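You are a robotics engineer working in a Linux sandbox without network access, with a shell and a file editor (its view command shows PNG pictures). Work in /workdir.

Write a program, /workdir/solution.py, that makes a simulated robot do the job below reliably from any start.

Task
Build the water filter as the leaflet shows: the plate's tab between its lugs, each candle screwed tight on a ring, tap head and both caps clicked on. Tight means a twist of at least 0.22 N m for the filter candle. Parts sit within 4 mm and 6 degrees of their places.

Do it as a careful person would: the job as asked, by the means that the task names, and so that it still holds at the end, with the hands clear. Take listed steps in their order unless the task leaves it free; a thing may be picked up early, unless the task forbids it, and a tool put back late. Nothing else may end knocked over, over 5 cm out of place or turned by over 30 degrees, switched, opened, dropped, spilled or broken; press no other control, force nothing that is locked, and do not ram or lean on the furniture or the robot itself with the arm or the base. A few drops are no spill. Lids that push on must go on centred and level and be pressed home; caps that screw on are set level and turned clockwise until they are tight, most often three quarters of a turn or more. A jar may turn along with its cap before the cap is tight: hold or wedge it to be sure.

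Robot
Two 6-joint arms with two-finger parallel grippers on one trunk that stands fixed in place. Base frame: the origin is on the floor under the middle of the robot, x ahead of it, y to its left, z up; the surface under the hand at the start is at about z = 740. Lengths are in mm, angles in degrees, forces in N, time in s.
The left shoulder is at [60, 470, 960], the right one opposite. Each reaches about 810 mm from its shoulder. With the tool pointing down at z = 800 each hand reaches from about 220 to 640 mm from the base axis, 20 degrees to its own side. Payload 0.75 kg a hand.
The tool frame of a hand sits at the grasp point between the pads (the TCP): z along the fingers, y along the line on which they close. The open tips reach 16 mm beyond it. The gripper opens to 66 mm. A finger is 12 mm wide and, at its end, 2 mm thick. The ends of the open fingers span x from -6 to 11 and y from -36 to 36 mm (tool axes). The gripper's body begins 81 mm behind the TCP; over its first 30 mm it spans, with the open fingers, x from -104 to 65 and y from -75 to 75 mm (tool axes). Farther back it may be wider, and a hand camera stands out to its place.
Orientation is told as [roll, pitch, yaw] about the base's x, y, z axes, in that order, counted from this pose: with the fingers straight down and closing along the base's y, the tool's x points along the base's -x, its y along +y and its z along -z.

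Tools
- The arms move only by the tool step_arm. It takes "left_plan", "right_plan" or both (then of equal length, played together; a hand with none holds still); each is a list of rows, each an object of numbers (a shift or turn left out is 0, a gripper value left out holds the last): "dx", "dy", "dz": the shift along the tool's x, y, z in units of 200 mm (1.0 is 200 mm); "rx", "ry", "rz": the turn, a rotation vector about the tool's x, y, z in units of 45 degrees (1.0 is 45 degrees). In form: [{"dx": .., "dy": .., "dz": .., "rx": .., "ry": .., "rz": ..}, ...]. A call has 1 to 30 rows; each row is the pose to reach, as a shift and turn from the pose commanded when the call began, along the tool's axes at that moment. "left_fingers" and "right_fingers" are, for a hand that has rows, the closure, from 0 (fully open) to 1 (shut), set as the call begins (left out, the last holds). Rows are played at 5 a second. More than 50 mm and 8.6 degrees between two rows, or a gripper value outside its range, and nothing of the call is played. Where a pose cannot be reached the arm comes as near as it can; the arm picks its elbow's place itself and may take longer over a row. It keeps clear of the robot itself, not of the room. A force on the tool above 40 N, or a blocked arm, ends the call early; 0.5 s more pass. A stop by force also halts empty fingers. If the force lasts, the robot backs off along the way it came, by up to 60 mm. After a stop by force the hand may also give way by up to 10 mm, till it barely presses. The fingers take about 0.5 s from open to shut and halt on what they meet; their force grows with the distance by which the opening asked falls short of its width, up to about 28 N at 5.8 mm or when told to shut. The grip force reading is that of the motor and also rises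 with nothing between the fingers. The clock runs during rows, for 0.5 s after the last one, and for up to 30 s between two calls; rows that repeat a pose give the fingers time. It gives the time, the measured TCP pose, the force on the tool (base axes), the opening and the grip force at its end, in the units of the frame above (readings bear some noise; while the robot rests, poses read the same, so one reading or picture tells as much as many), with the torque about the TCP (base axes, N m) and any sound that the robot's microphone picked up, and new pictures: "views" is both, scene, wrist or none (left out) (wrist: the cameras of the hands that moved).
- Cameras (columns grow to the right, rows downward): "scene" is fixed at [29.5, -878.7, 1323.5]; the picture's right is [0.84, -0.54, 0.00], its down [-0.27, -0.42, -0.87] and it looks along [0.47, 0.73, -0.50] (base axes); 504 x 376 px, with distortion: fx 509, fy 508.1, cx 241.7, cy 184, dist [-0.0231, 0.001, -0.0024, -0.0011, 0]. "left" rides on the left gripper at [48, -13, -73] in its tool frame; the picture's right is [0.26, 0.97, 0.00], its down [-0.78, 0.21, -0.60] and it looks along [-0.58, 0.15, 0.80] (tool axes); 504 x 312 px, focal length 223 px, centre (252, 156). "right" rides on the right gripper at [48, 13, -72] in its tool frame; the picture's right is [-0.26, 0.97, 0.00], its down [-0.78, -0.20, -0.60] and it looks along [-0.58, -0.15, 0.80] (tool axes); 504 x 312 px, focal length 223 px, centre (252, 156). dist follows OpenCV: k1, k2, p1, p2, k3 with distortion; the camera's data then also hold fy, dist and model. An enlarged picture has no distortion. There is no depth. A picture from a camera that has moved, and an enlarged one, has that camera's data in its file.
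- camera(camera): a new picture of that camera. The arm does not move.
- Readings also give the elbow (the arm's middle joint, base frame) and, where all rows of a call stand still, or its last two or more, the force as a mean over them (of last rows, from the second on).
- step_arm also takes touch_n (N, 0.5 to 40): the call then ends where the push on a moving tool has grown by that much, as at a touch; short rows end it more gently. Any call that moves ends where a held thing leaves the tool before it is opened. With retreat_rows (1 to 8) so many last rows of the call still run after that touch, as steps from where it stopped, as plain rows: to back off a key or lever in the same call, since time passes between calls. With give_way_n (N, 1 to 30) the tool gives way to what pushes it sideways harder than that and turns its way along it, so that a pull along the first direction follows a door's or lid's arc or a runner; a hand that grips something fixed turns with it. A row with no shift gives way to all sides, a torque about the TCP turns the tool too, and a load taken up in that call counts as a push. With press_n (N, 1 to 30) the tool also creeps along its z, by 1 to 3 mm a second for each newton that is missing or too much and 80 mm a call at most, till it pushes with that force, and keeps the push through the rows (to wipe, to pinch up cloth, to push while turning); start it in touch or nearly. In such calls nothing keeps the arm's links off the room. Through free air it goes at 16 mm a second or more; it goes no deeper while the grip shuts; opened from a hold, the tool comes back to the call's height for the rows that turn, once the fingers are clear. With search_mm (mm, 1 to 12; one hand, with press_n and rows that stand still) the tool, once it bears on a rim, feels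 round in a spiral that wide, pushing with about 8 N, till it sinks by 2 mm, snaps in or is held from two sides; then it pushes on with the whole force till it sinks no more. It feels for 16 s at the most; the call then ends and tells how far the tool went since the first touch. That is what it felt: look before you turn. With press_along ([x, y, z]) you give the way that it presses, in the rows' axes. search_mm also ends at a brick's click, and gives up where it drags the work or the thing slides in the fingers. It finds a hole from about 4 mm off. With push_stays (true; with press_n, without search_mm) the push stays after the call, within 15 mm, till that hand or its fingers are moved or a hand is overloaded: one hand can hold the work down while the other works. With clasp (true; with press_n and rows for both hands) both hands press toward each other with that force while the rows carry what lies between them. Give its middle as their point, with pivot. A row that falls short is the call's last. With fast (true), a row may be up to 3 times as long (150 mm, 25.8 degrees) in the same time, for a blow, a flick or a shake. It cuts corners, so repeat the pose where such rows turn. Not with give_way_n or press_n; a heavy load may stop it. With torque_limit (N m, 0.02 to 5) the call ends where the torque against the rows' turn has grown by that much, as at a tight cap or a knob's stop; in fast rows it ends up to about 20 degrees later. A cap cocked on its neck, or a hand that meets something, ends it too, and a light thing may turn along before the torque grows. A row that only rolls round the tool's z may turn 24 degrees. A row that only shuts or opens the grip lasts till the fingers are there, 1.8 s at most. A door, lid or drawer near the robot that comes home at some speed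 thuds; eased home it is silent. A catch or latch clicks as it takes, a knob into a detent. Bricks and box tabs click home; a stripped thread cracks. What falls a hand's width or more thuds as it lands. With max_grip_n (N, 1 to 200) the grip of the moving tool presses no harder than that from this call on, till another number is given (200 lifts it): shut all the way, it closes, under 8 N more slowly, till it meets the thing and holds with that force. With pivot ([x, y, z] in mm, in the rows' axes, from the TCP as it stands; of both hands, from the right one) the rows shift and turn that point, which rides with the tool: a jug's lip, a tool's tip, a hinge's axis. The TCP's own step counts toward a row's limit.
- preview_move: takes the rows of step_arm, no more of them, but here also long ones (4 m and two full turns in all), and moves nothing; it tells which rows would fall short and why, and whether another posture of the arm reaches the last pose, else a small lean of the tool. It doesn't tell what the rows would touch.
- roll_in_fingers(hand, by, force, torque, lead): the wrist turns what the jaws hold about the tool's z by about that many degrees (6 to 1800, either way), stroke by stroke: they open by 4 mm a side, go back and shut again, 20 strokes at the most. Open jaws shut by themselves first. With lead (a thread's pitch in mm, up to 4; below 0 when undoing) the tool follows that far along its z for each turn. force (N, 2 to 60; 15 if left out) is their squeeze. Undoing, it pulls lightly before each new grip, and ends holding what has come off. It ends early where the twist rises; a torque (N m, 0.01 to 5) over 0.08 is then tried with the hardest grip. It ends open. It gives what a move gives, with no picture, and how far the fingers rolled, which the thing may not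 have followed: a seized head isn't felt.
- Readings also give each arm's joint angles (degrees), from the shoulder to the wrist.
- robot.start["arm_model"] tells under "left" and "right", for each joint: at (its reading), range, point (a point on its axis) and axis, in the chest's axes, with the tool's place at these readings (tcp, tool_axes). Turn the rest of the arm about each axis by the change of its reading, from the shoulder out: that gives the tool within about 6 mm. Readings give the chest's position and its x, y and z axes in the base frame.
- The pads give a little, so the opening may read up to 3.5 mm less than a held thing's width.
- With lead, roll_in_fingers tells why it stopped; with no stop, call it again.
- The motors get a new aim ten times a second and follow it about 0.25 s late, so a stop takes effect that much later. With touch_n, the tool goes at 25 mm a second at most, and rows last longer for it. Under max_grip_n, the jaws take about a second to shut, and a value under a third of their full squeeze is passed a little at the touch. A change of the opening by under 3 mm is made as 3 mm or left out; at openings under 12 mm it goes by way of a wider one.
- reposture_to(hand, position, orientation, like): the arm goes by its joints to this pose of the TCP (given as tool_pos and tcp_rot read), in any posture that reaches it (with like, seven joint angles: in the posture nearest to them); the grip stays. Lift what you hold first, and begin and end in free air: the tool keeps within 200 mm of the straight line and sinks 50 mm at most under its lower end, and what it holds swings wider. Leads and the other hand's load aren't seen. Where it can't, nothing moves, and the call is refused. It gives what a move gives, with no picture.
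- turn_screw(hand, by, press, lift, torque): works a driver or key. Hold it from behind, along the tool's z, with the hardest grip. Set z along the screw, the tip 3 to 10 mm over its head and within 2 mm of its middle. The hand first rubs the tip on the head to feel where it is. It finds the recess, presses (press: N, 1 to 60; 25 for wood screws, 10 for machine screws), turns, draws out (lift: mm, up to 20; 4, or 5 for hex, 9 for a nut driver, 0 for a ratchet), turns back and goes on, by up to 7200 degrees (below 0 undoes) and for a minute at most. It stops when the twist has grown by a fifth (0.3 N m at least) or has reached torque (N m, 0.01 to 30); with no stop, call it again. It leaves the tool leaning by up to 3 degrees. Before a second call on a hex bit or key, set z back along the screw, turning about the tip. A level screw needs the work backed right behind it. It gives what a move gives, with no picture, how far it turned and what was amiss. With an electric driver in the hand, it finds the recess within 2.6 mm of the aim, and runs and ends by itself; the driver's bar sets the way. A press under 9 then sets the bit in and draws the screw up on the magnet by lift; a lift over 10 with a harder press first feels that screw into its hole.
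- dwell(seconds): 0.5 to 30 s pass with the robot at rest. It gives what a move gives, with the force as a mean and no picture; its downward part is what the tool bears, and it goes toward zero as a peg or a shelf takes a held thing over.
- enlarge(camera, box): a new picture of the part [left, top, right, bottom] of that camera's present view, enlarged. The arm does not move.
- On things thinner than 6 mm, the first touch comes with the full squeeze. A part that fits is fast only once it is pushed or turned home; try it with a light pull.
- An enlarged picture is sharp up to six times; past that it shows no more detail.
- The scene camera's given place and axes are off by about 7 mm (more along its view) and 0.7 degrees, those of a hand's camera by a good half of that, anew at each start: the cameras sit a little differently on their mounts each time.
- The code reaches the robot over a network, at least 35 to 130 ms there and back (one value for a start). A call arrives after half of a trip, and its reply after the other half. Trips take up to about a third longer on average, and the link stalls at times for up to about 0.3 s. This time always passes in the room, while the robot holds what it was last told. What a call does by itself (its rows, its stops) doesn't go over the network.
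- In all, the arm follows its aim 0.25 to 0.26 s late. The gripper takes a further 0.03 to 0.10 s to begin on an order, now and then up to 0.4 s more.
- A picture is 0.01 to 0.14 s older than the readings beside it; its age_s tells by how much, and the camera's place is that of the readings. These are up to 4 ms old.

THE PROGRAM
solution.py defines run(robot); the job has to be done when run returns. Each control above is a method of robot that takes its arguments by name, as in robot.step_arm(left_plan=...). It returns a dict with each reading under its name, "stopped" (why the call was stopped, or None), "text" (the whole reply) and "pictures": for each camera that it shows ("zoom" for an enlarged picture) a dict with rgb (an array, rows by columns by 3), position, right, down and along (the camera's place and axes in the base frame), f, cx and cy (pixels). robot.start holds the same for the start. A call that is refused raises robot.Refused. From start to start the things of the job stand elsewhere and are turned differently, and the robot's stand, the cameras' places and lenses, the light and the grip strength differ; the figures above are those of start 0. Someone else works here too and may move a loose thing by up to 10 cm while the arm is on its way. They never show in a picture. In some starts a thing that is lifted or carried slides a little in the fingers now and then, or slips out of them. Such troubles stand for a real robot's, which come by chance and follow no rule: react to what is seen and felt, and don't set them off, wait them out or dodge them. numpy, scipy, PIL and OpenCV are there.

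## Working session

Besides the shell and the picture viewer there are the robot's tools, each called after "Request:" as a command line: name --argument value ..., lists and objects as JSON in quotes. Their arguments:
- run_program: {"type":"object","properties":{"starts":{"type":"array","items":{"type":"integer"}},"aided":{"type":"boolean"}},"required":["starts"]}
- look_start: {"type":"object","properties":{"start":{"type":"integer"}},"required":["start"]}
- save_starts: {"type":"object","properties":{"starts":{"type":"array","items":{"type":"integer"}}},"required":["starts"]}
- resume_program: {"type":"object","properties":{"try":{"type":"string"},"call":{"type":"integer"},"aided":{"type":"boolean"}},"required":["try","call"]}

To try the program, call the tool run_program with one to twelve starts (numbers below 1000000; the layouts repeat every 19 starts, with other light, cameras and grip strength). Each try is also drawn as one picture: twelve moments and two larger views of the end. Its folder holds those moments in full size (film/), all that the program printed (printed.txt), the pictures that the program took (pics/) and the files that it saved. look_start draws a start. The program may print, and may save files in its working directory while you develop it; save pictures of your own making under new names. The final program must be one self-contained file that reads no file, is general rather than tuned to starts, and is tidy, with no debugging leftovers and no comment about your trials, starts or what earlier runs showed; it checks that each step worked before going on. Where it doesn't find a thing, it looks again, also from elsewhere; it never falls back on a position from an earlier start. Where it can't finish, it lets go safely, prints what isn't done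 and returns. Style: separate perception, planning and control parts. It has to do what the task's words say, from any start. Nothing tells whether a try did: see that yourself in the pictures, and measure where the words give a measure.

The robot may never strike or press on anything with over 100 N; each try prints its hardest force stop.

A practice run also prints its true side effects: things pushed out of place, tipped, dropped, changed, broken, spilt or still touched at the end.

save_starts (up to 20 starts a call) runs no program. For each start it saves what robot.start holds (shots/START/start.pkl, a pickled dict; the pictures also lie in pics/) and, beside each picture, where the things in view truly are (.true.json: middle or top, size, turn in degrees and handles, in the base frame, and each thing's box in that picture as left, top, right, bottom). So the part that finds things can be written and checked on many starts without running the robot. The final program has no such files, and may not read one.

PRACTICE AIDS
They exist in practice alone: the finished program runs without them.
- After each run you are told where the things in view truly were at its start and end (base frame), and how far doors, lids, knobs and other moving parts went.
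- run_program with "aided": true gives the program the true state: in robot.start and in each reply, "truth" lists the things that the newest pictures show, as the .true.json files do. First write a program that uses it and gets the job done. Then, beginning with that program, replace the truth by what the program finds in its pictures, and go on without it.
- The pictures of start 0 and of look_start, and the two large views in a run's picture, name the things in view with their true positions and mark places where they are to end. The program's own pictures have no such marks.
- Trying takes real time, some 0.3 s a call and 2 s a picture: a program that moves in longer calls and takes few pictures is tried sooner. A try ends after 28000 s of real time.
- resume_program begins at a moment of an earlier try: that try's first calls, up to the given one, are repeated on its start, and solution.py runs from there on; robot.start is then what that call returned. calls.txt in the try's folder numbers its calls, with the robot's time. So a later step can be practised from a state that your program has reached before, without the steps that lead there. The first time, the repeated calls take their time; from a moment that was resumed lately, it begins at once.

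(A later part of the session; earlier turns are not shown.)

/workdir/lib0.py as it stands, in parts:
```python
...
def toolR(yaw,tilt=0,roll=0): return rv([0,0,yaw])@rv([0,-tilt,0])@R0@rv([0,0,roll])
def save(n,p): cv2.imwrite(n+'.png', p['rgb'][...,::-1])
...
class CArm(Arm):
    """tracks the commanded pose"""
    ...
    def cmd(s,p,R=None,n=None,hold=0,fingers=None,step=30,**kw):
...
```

```bash
cd /workdir; cat > mont.py <<'E'
import sys, cv2, numpy as np
def mont(files,out='/tmp/a.png',cols=3,scale=1):
    ims=[cv2.imread(f) if isinstance(f,str) else f for f in files]
    H=max(i.shape[0] for i in ims); W=max(i.shape[1] for i in ims)
    rows=(len(ims)+cols-1)//cols
    o=np.zeros((rows*H,cols*W,3),np.uint8)
    for k,i in enumerate(ims):
        i=i.copy()
        if isinstance(files[k],str): cv2.putText(i,files[k].split('/')[-1][:-4],(3,12),0,0.45,(0,255,255),1)
        o[k//cols*H:k//cols*H+i.shape[0],k%cols*W:k%cols*W+i.shape[1]]=i
    if scale!=1: o=cv2.resize(o,None,fx=scale,fy=scale,interpolation=cv2.INTER_AREA if scale<1 else cv2.INTER_CUBIC)
    cv2.imwrite(out,o)
if __name__=='__main__':
    mont(sys.argv[3:],cols=int(sys.argv[1]),scale=float(sys.argv[2]))
E
ls runs/005_start5/pics | grep png | tr '\n' ' '; cd runs/005_start5/pics; python3 /workdir/mont.py 3 1 $(ls *_right.png | sed -n 2,4p) $(ls *_scene.png | sed -n 2,4p)
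```

```text
000_left.png 000_right.png 000_scene.png 051_right.png 051_scene.png 052_right.png 052_scene.png 053_right.png 053_scene.png 054_right.png 054_scene.png 055_right.png 055_scene.png 056_right.png 056_scene.png 058_right.png 058_scene.png 
```

View /tmp/a.png

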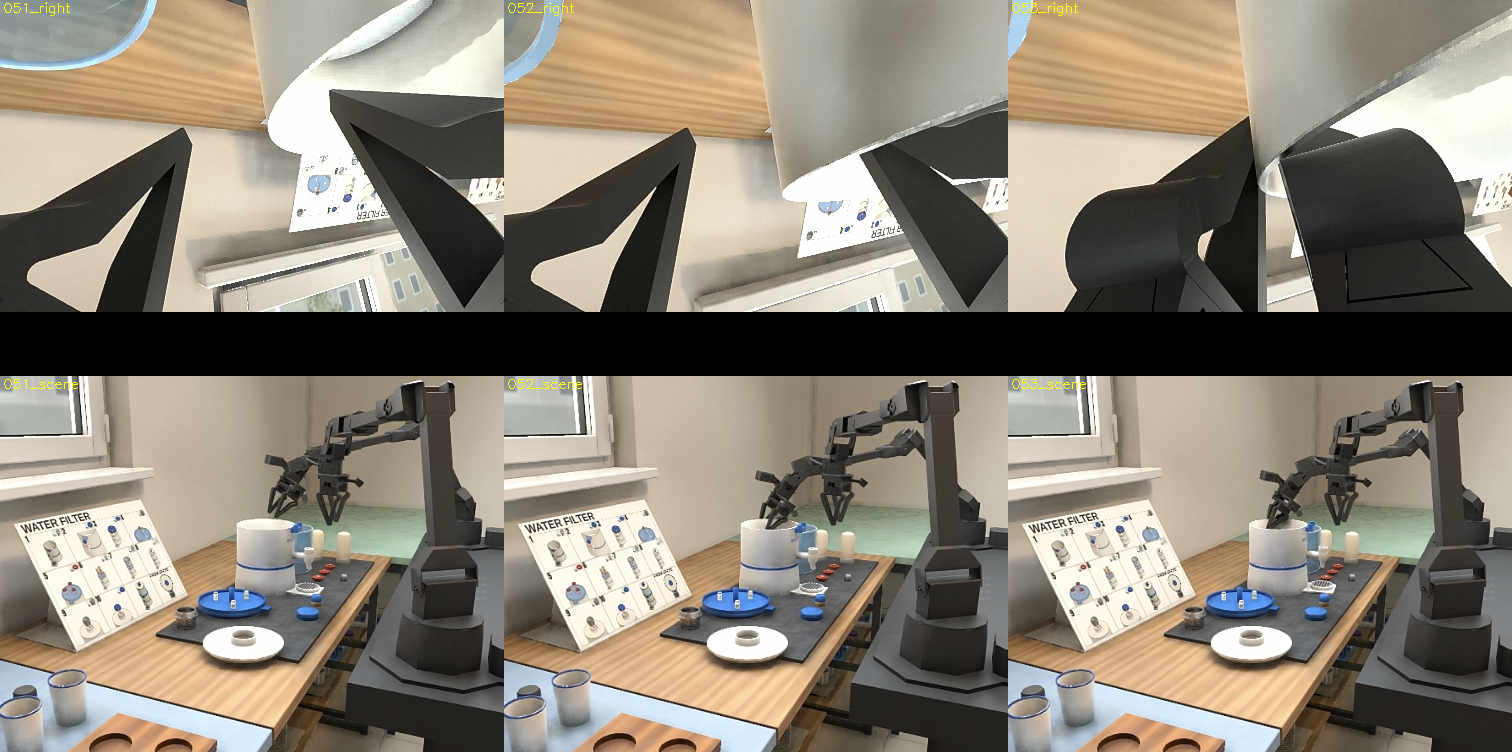

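```bash
cd /workdir
cat >> lib0.py <<'E'
def proj(pic,P):
    d=np.atleast_2d(P)-pic['position']; z=d@pic['along']
    return np.c_[pic['cx']+pic['f']*(d@pic['right'])/z, pic['cy']+pic['f']*(d@pic['down'])/z]
def zoomat(robot,cam,pic,P,k):
    u,v=proj(pic,P)[0]; H,W=pic['rgb'].shape[:2]; w,h=W/k/2,H/k/2
    u=np.clip(u,w,W-w); v=np.clip(v,h,H-h)
    return robot.enlarge(camera=cam,box=[float(u-w),float(v-h),float(u+w),float(v+h)])['pictures']['zoom']
E
cat > exp.py <<'E'
def run(robot):
    R=CArm(robot,'right'); L=CArm(robot,'left'); D=[]
    T=robot.start['truth']; sc=robot.start['pictures']['scene']
    def rec(n,A,p): D.append(dict(name=n,pic=p,read=None if A is None else {k:v for k,v in A.r.items() if k not in('pictures','text')})); save(n,p)
    def C(n,i=0): return np.array([t for t in T if t['name']==n][i]['centre'])
    def look(A,n,P,dist,yaw=0,tilt=0,zs=()):
        Rt=toolR(yaw,tilt); s=1 if A.side=='left' else -1
        cam=np.array([48,-13*s,-73.]); al=np.array([-.58,.15*s,.8])
        p=P-Rt@(cam+al*dist)
        if p[2]<1000: 
            A.cmd([A.cp[0],A.cp[1],max(A.cp[2],1000)]); A.cmd([p[0],p[1],1000],Rt)
        r=A.cmd(p,Rt,hold=1); pic=robot.camera(camera=A.side)['pictures'][A.side]; rec(n,A,pic)
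        for i,(Q,k) in enumerate(zs): rec(f'{n}_z{i}',A,zoomat(robot,A.side,pic,Q,k))
    for n,k in [('candle plate',5),('filter lid',4.5),('strainer cup',6),('dust cap',6),('tap head',6),('sealing ring',6),('filter candle',6),('filter tank',3.5)]:
        rec('s_'+n.split()[0]+n.split()[1],None,zoomat(robot,'scene',sc,C(n),k))
    rec('s_tap',None,zoomat(robot,'scene',sc,C('filter tank')+[-70,0,50],6))
    rec('s_tray',None,zoomat(robot,'scene',sc,C('filter tank')+[-70,0,-60],6))
    look(L,'plate',C('candle plate'),230,zs=[(C('candle plate'),2)])
    look(L,'plate2',C('candle plate'),230,yaw=-30,tilt=-15,zs=[(C('candle plate'),2)])
    look(L,'lid',C('filter lid'),220,zs=[(C('filter lid'),2)])
    look(L,'strainer',C('strainer cup'),170,zs=[(C('strainer cup'),3)])
    look(L,'dust',C('dust cap'),170,zs=[(C('dust cap'),3)])
    look(L,'taphead',C('tap head'),190,yaw=-60,zs=[(C('tap head'),4)])
    look(L,'tapL',C('filter tank')+[-60,0,50],230,yaw=-20,zs=[(C('filter tank')+[-60,0,50],2)])
    L.cmd([L.cp[0],L.cp[1],1050]); L.cmd([380,380,1050],toolR(0))
    for y in (0,90,-90,45):
        L.cmd([380,380,950],toolR(y)); rec(f'grip{y}',L,zoomat(robot,'scene',sc,L.p+[0,0,90],2))
        rec(f'gripz{y}',L,zoomat(robot,'scene',sc,L.p+[0,0,30],4))
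    L.cmd([400,330,1050],toolR(0,50))
    for f in (0,.25,.5,.75,1):
        L.cmd(L.cp,fingers=f,hold=4,views='wrist'); rec(f'fingL{f}',L,L.r['pictures']['left'])
    L.cmd([330,400,1050],toolR(0),fingers=0)
    look(R,'ring',C('sealing ring',1),150,zs=[(C('sealing ring',1),4),(C('vent cap'),4)])
    look(R,'barrel',C('filter barrel'),300,zs=[(C('filter barrel'),1.7)])
    look(R,'candle',C('filter candle',1),260,zs=[(C('filter candle',1),2.5)])
    look(R,'tapR',C('filter tank')+[-60,0,50],260,yaw=20,zs=[(C('filter tank')+[-60,0,50],2)])
    look(R,'table',C('black work board')+[0,-520,0],450)
    look(R,'table2',C('black work board')+[-100,-520,0],450,tilt=-25)
    R.cmd([400,-450,1050],toolR(0,50))
    for f in (0,.25,.5,.75,1):
        R.cmd(R.cp,fingers=f,hold=4,views='wrist'); rec(f'fingR{f}',R,R.r['pictures']['right'])
    pickle.dump((D,T),open('data.pkl','wb'))
E
cat lib0.py exp.py > solution.py
```

```text
(no output)
```

Request:
run_program --starts '[5]' --aided true

```text
start 5: the program ran to its end; ended at 102 s after 93 calls; force stops 0; side effects: none; picture: runs/006_start5/film.png
truly, at the start (base frame, mm): filter tank middle [521.0, -23.0, 848.0], turned -90.0 degrees; candle plate middle [560.0, 182.0, 780.0], turned -90.0 degrees; sealing ring middle [435.0, -139.0, 762.0], turned -90.0 degrees; sealing ring middle [436.0, -209.0, 762.0], turned -90.0 degrees; sealing ring middle [436.0, -279.0, 762.0], turned -90.0 degrees; filter barrel middle [571.0, -238.0, 819.0], turned -90.0 degrees; filter lid middle [445.0, 384.0, 766.0], turned 12.0 degrees; strainer cup middle [612.0, 336.0, 773.0], turned 158.0 degrees; filter candle middle [612.0, -393.0, 803.0], turned -90.0 degrees; filter candle middle [517.0, -393.0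, 803.0], turned -90.0 degrees; filter candle middle [422.0, -394.0, 803.0], turned -90.0 degrees; dust cap middle [374.0, 161.0, 760.0], turned -90.0 degrees; tap head middle [379.0, 71.0, 766.0], turned -90.0 degrees; vent cap middle [366.0, -174.0, 761.0], turned -90.0 degrees; black work board middle [490.0, -23.0, 754.0], turned -90.0 degrees
truly, at the end (base frame, mm): filter tank middle [521.0, -23.0, 848.0], turned -90.0 degrees; candle plate middle [560.0, 182.0, 780.0], turned -90.0 degrees; sealing ring middle [435.0, -139.0, 762.0], turned -90.0 degrees; sealing ring middle [436.0, -209.0, 762.0], turned -90.0 degrees; sealing ring middle [436.0, -279.0, 762.0], turned -90.0 degrees; filter barrel middle [571.0, -238.0, 819.0], turned -90.0 degrees; filter lid middle [445.0, 384.0, 766.0], turned 12.0 degrees; strainer cup middle [612.0, 336.0, 773.0], turned 158.0 degrees; filter candle middle [612.0, -393.0, 803.0], turned -90.0 degrees; filter candle middle [517.0, -393.0, 803.0], turned -90.0 degrees; filter candle middle [422.0, -394.0, 803.0], turned -90.0 degrees; dust cap middle [374.0, 161.0, 760.0], turned -90.0 degrees; tap head middle [379.0, 71.0, 766.0], turned -90.0 degrees; vent cap middle [366.0, -174.0, 761.0], turned -90.0 degrees
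!! None ['left hand out of reach, approached as far as the arm can: row 4 (row 4: joint 5 at its end (1 is at the shoulder); short by 6.0 mm and 5.0 degrees)']
!! None ['left hand out of reach, approached as far as the arm can: row 3 (row 3: joint 5 at its end (1 is at the shoulder); short by 12.0 mm and 0.0 degrees)']
!! None ['left hand out of reach, approached as far as the arm can: row 8 (row 8: the arm is stretched; short by 27.0 mm and 5.0 degrees)']
!! None ['left hand out of reach, approached as far as the arm can: row 1 (row 1: the arm is stretched; short by 18.0 mm and 0.0 degrees)']
```

```bash
cd /workdir/runs/006_start5; python3 /workdir/mont.py 3 1 plate_z0.png plate2_z0.png lid_z0.png strainer_z0.png dust_z0.png taphead_z0.png tapL_z0.png ring_z0.png ring_z1.png barrel_z0.png candle_z0.png tapR_z0.png; cp /tmp/a.png /tmp/b.png;  python3 /workdir/mont.py 3 1 grip0.png grip90.png grip45.png gripz0.png gripz90.png table.png fingR0.png fingR0.5.png fingR1.png
```

```text
(no output)
```

View /tmp/b.png

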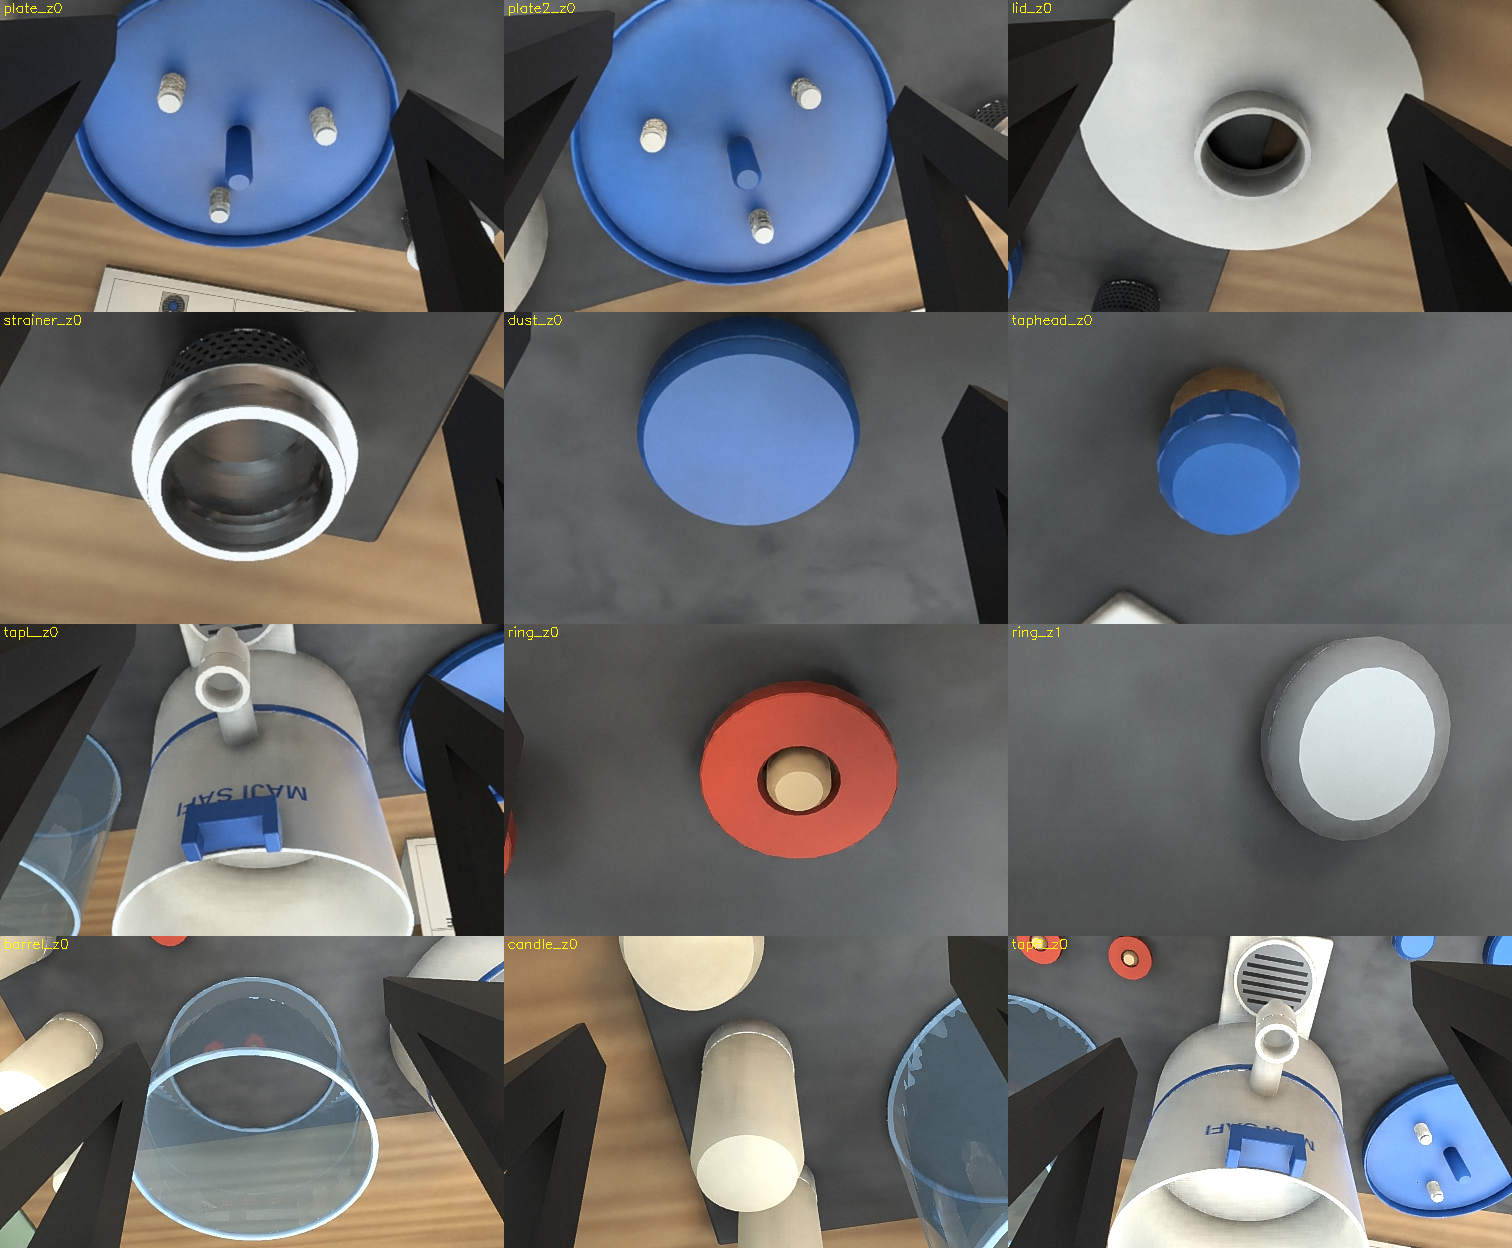

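View /tmp/a.png

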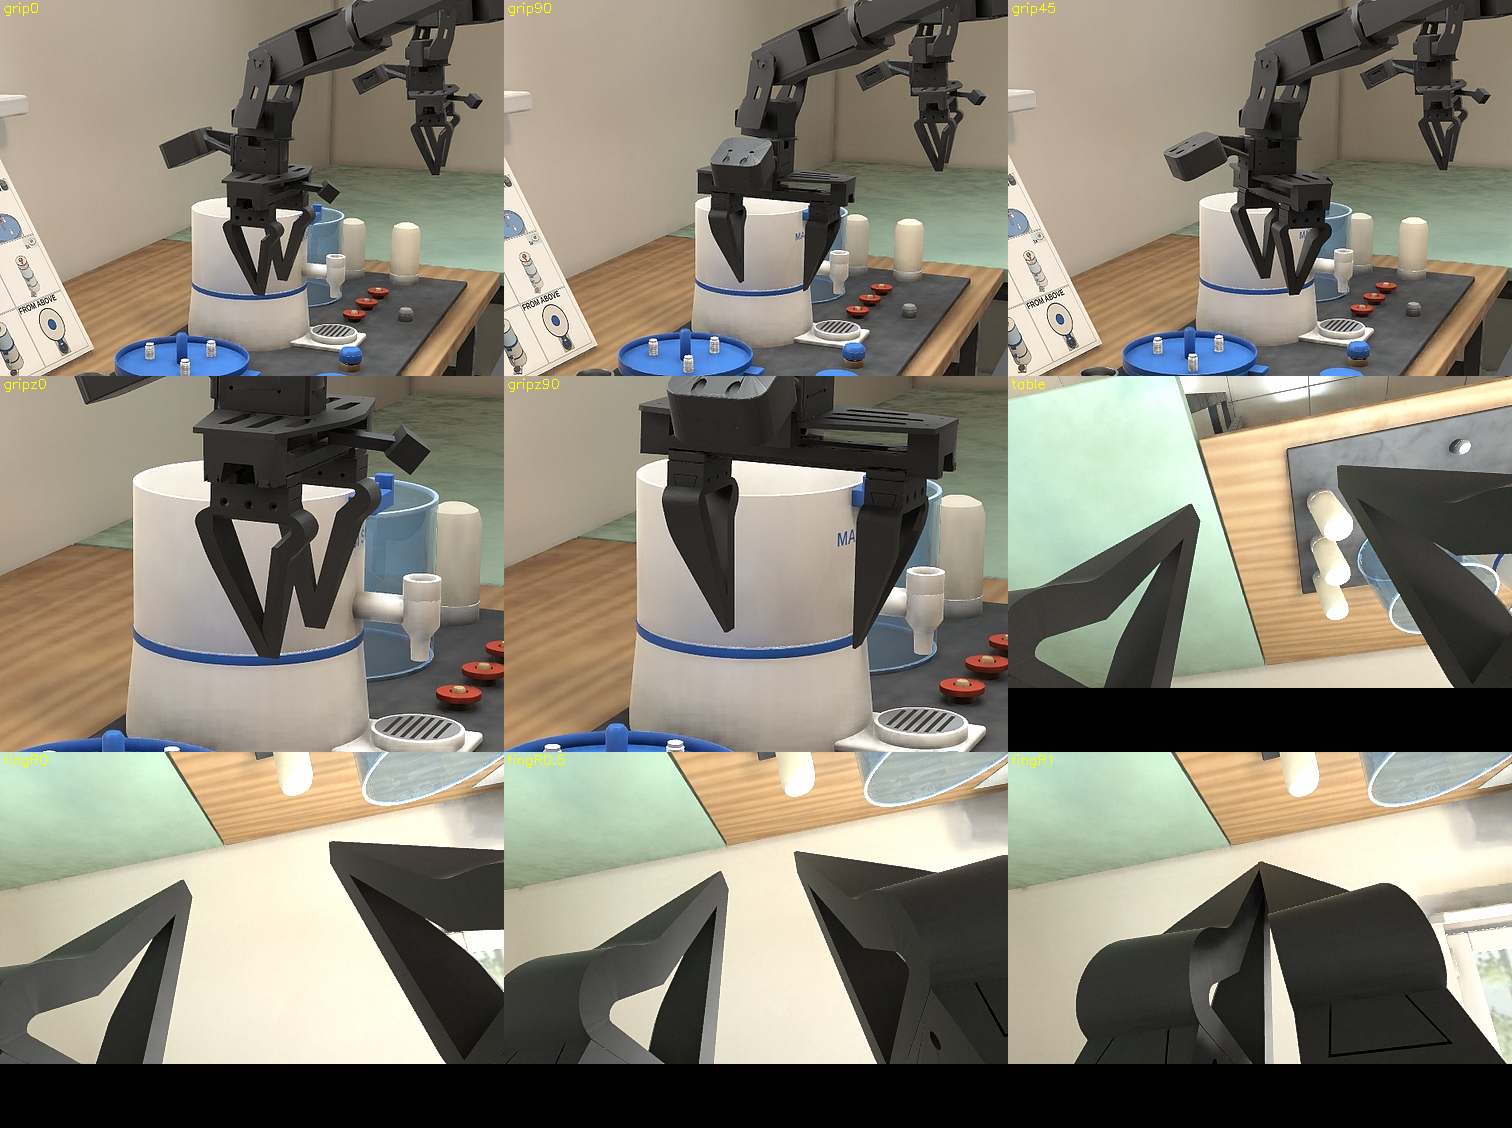

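```bash
cd /workdir; cat > rect.py <<'E'
import pickle, numpy as np, cv2
from lib0 import proj
from mont import mont
def rect(pic,P,w,z0,z1,s):
    u=P-pic['position']; u[2]=0; u/=np.linalg.norm(u); v=np.array([u[1],-u[0],0])
    a=np.arange(-w,w,1/s); z=np.arange(z1,z0,-1/s)
    A,Z=np.meshgrid(a,z); Q=P[None,None]*[1,1,0]+A[...,None]*v+Z[...,None]*np.array([0,0,1])
    uv=proj(pic,Q.reshape(-1,3)).reshape(*A.shape,2).astype(np.float32)-0.5
    im=cv2.remap(pic['rgb'][...,::-1].copy(),uv[...,0],uv[...,1],cv2.INTER_CUBIC)
    im=(255*(im/255.)**.7).astype(np.uint8)
    st=5 if s>4 else 10
    for x in range(-int(w/st)*st,int(w),st):
        X=int((x+w)*s); cv2.line(im,(X,0),(X,6),(0,255,255)); 
        if x%(2*st)==0: cv2.putText(im,str(x),(X-8,17),0,.35,(0,255,255))
        for zz in range(int(z0/st+1)*st,int(z1),st): im[int((z1-zz)*s),X]=(0,255,255)
    for zz in range(int(z0/st+1)*st,int(z1),st):
        Y=int((z1-zz)*s); cv2.putText(im,str(zz),(0,Y+3),0,.35,(0,255,255))
    return im
if __name__=='__main__':
    D,T=pickle.load(open('runs/006_start5/data.pkl','rb')); D={d['name']:d for d in D}
    C=lambda n,i=0: np.array([t for t in T if t['name']==n][i]['centre'])
    o=[rect(D['s_strainercup']['pic'],C('strainer cup'),45,735,815,6.),rect(D['s_dustcap']['pic'],C('dust cap'),45,725,805,6.),rect(D['s_taphead']['pic'],C('tap head'),34,735,795,8.),
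       rect(D['s_sealingring']['pic'],C('sealing ring'),34,735,795,8.),rect(D['s_filtercandle']['pic'],C('filter candle',2),68,745,865,4.),rect(D['s_tap']['pic'],C('filter tank')+[-75,0,0],68,835,955,4.)]
    mont(o)
    o=[rect(D['s_candleplate']['pic'],C('candle plate')+[9,0,0],125,715,835,4.),rect(D['s_filterlid']['pic'],C('filter lid'),125,710,830,4.)]
    mont(o,'/tmp/b.png',1)
E
python3 rect.py
```

```text
(no output)
```

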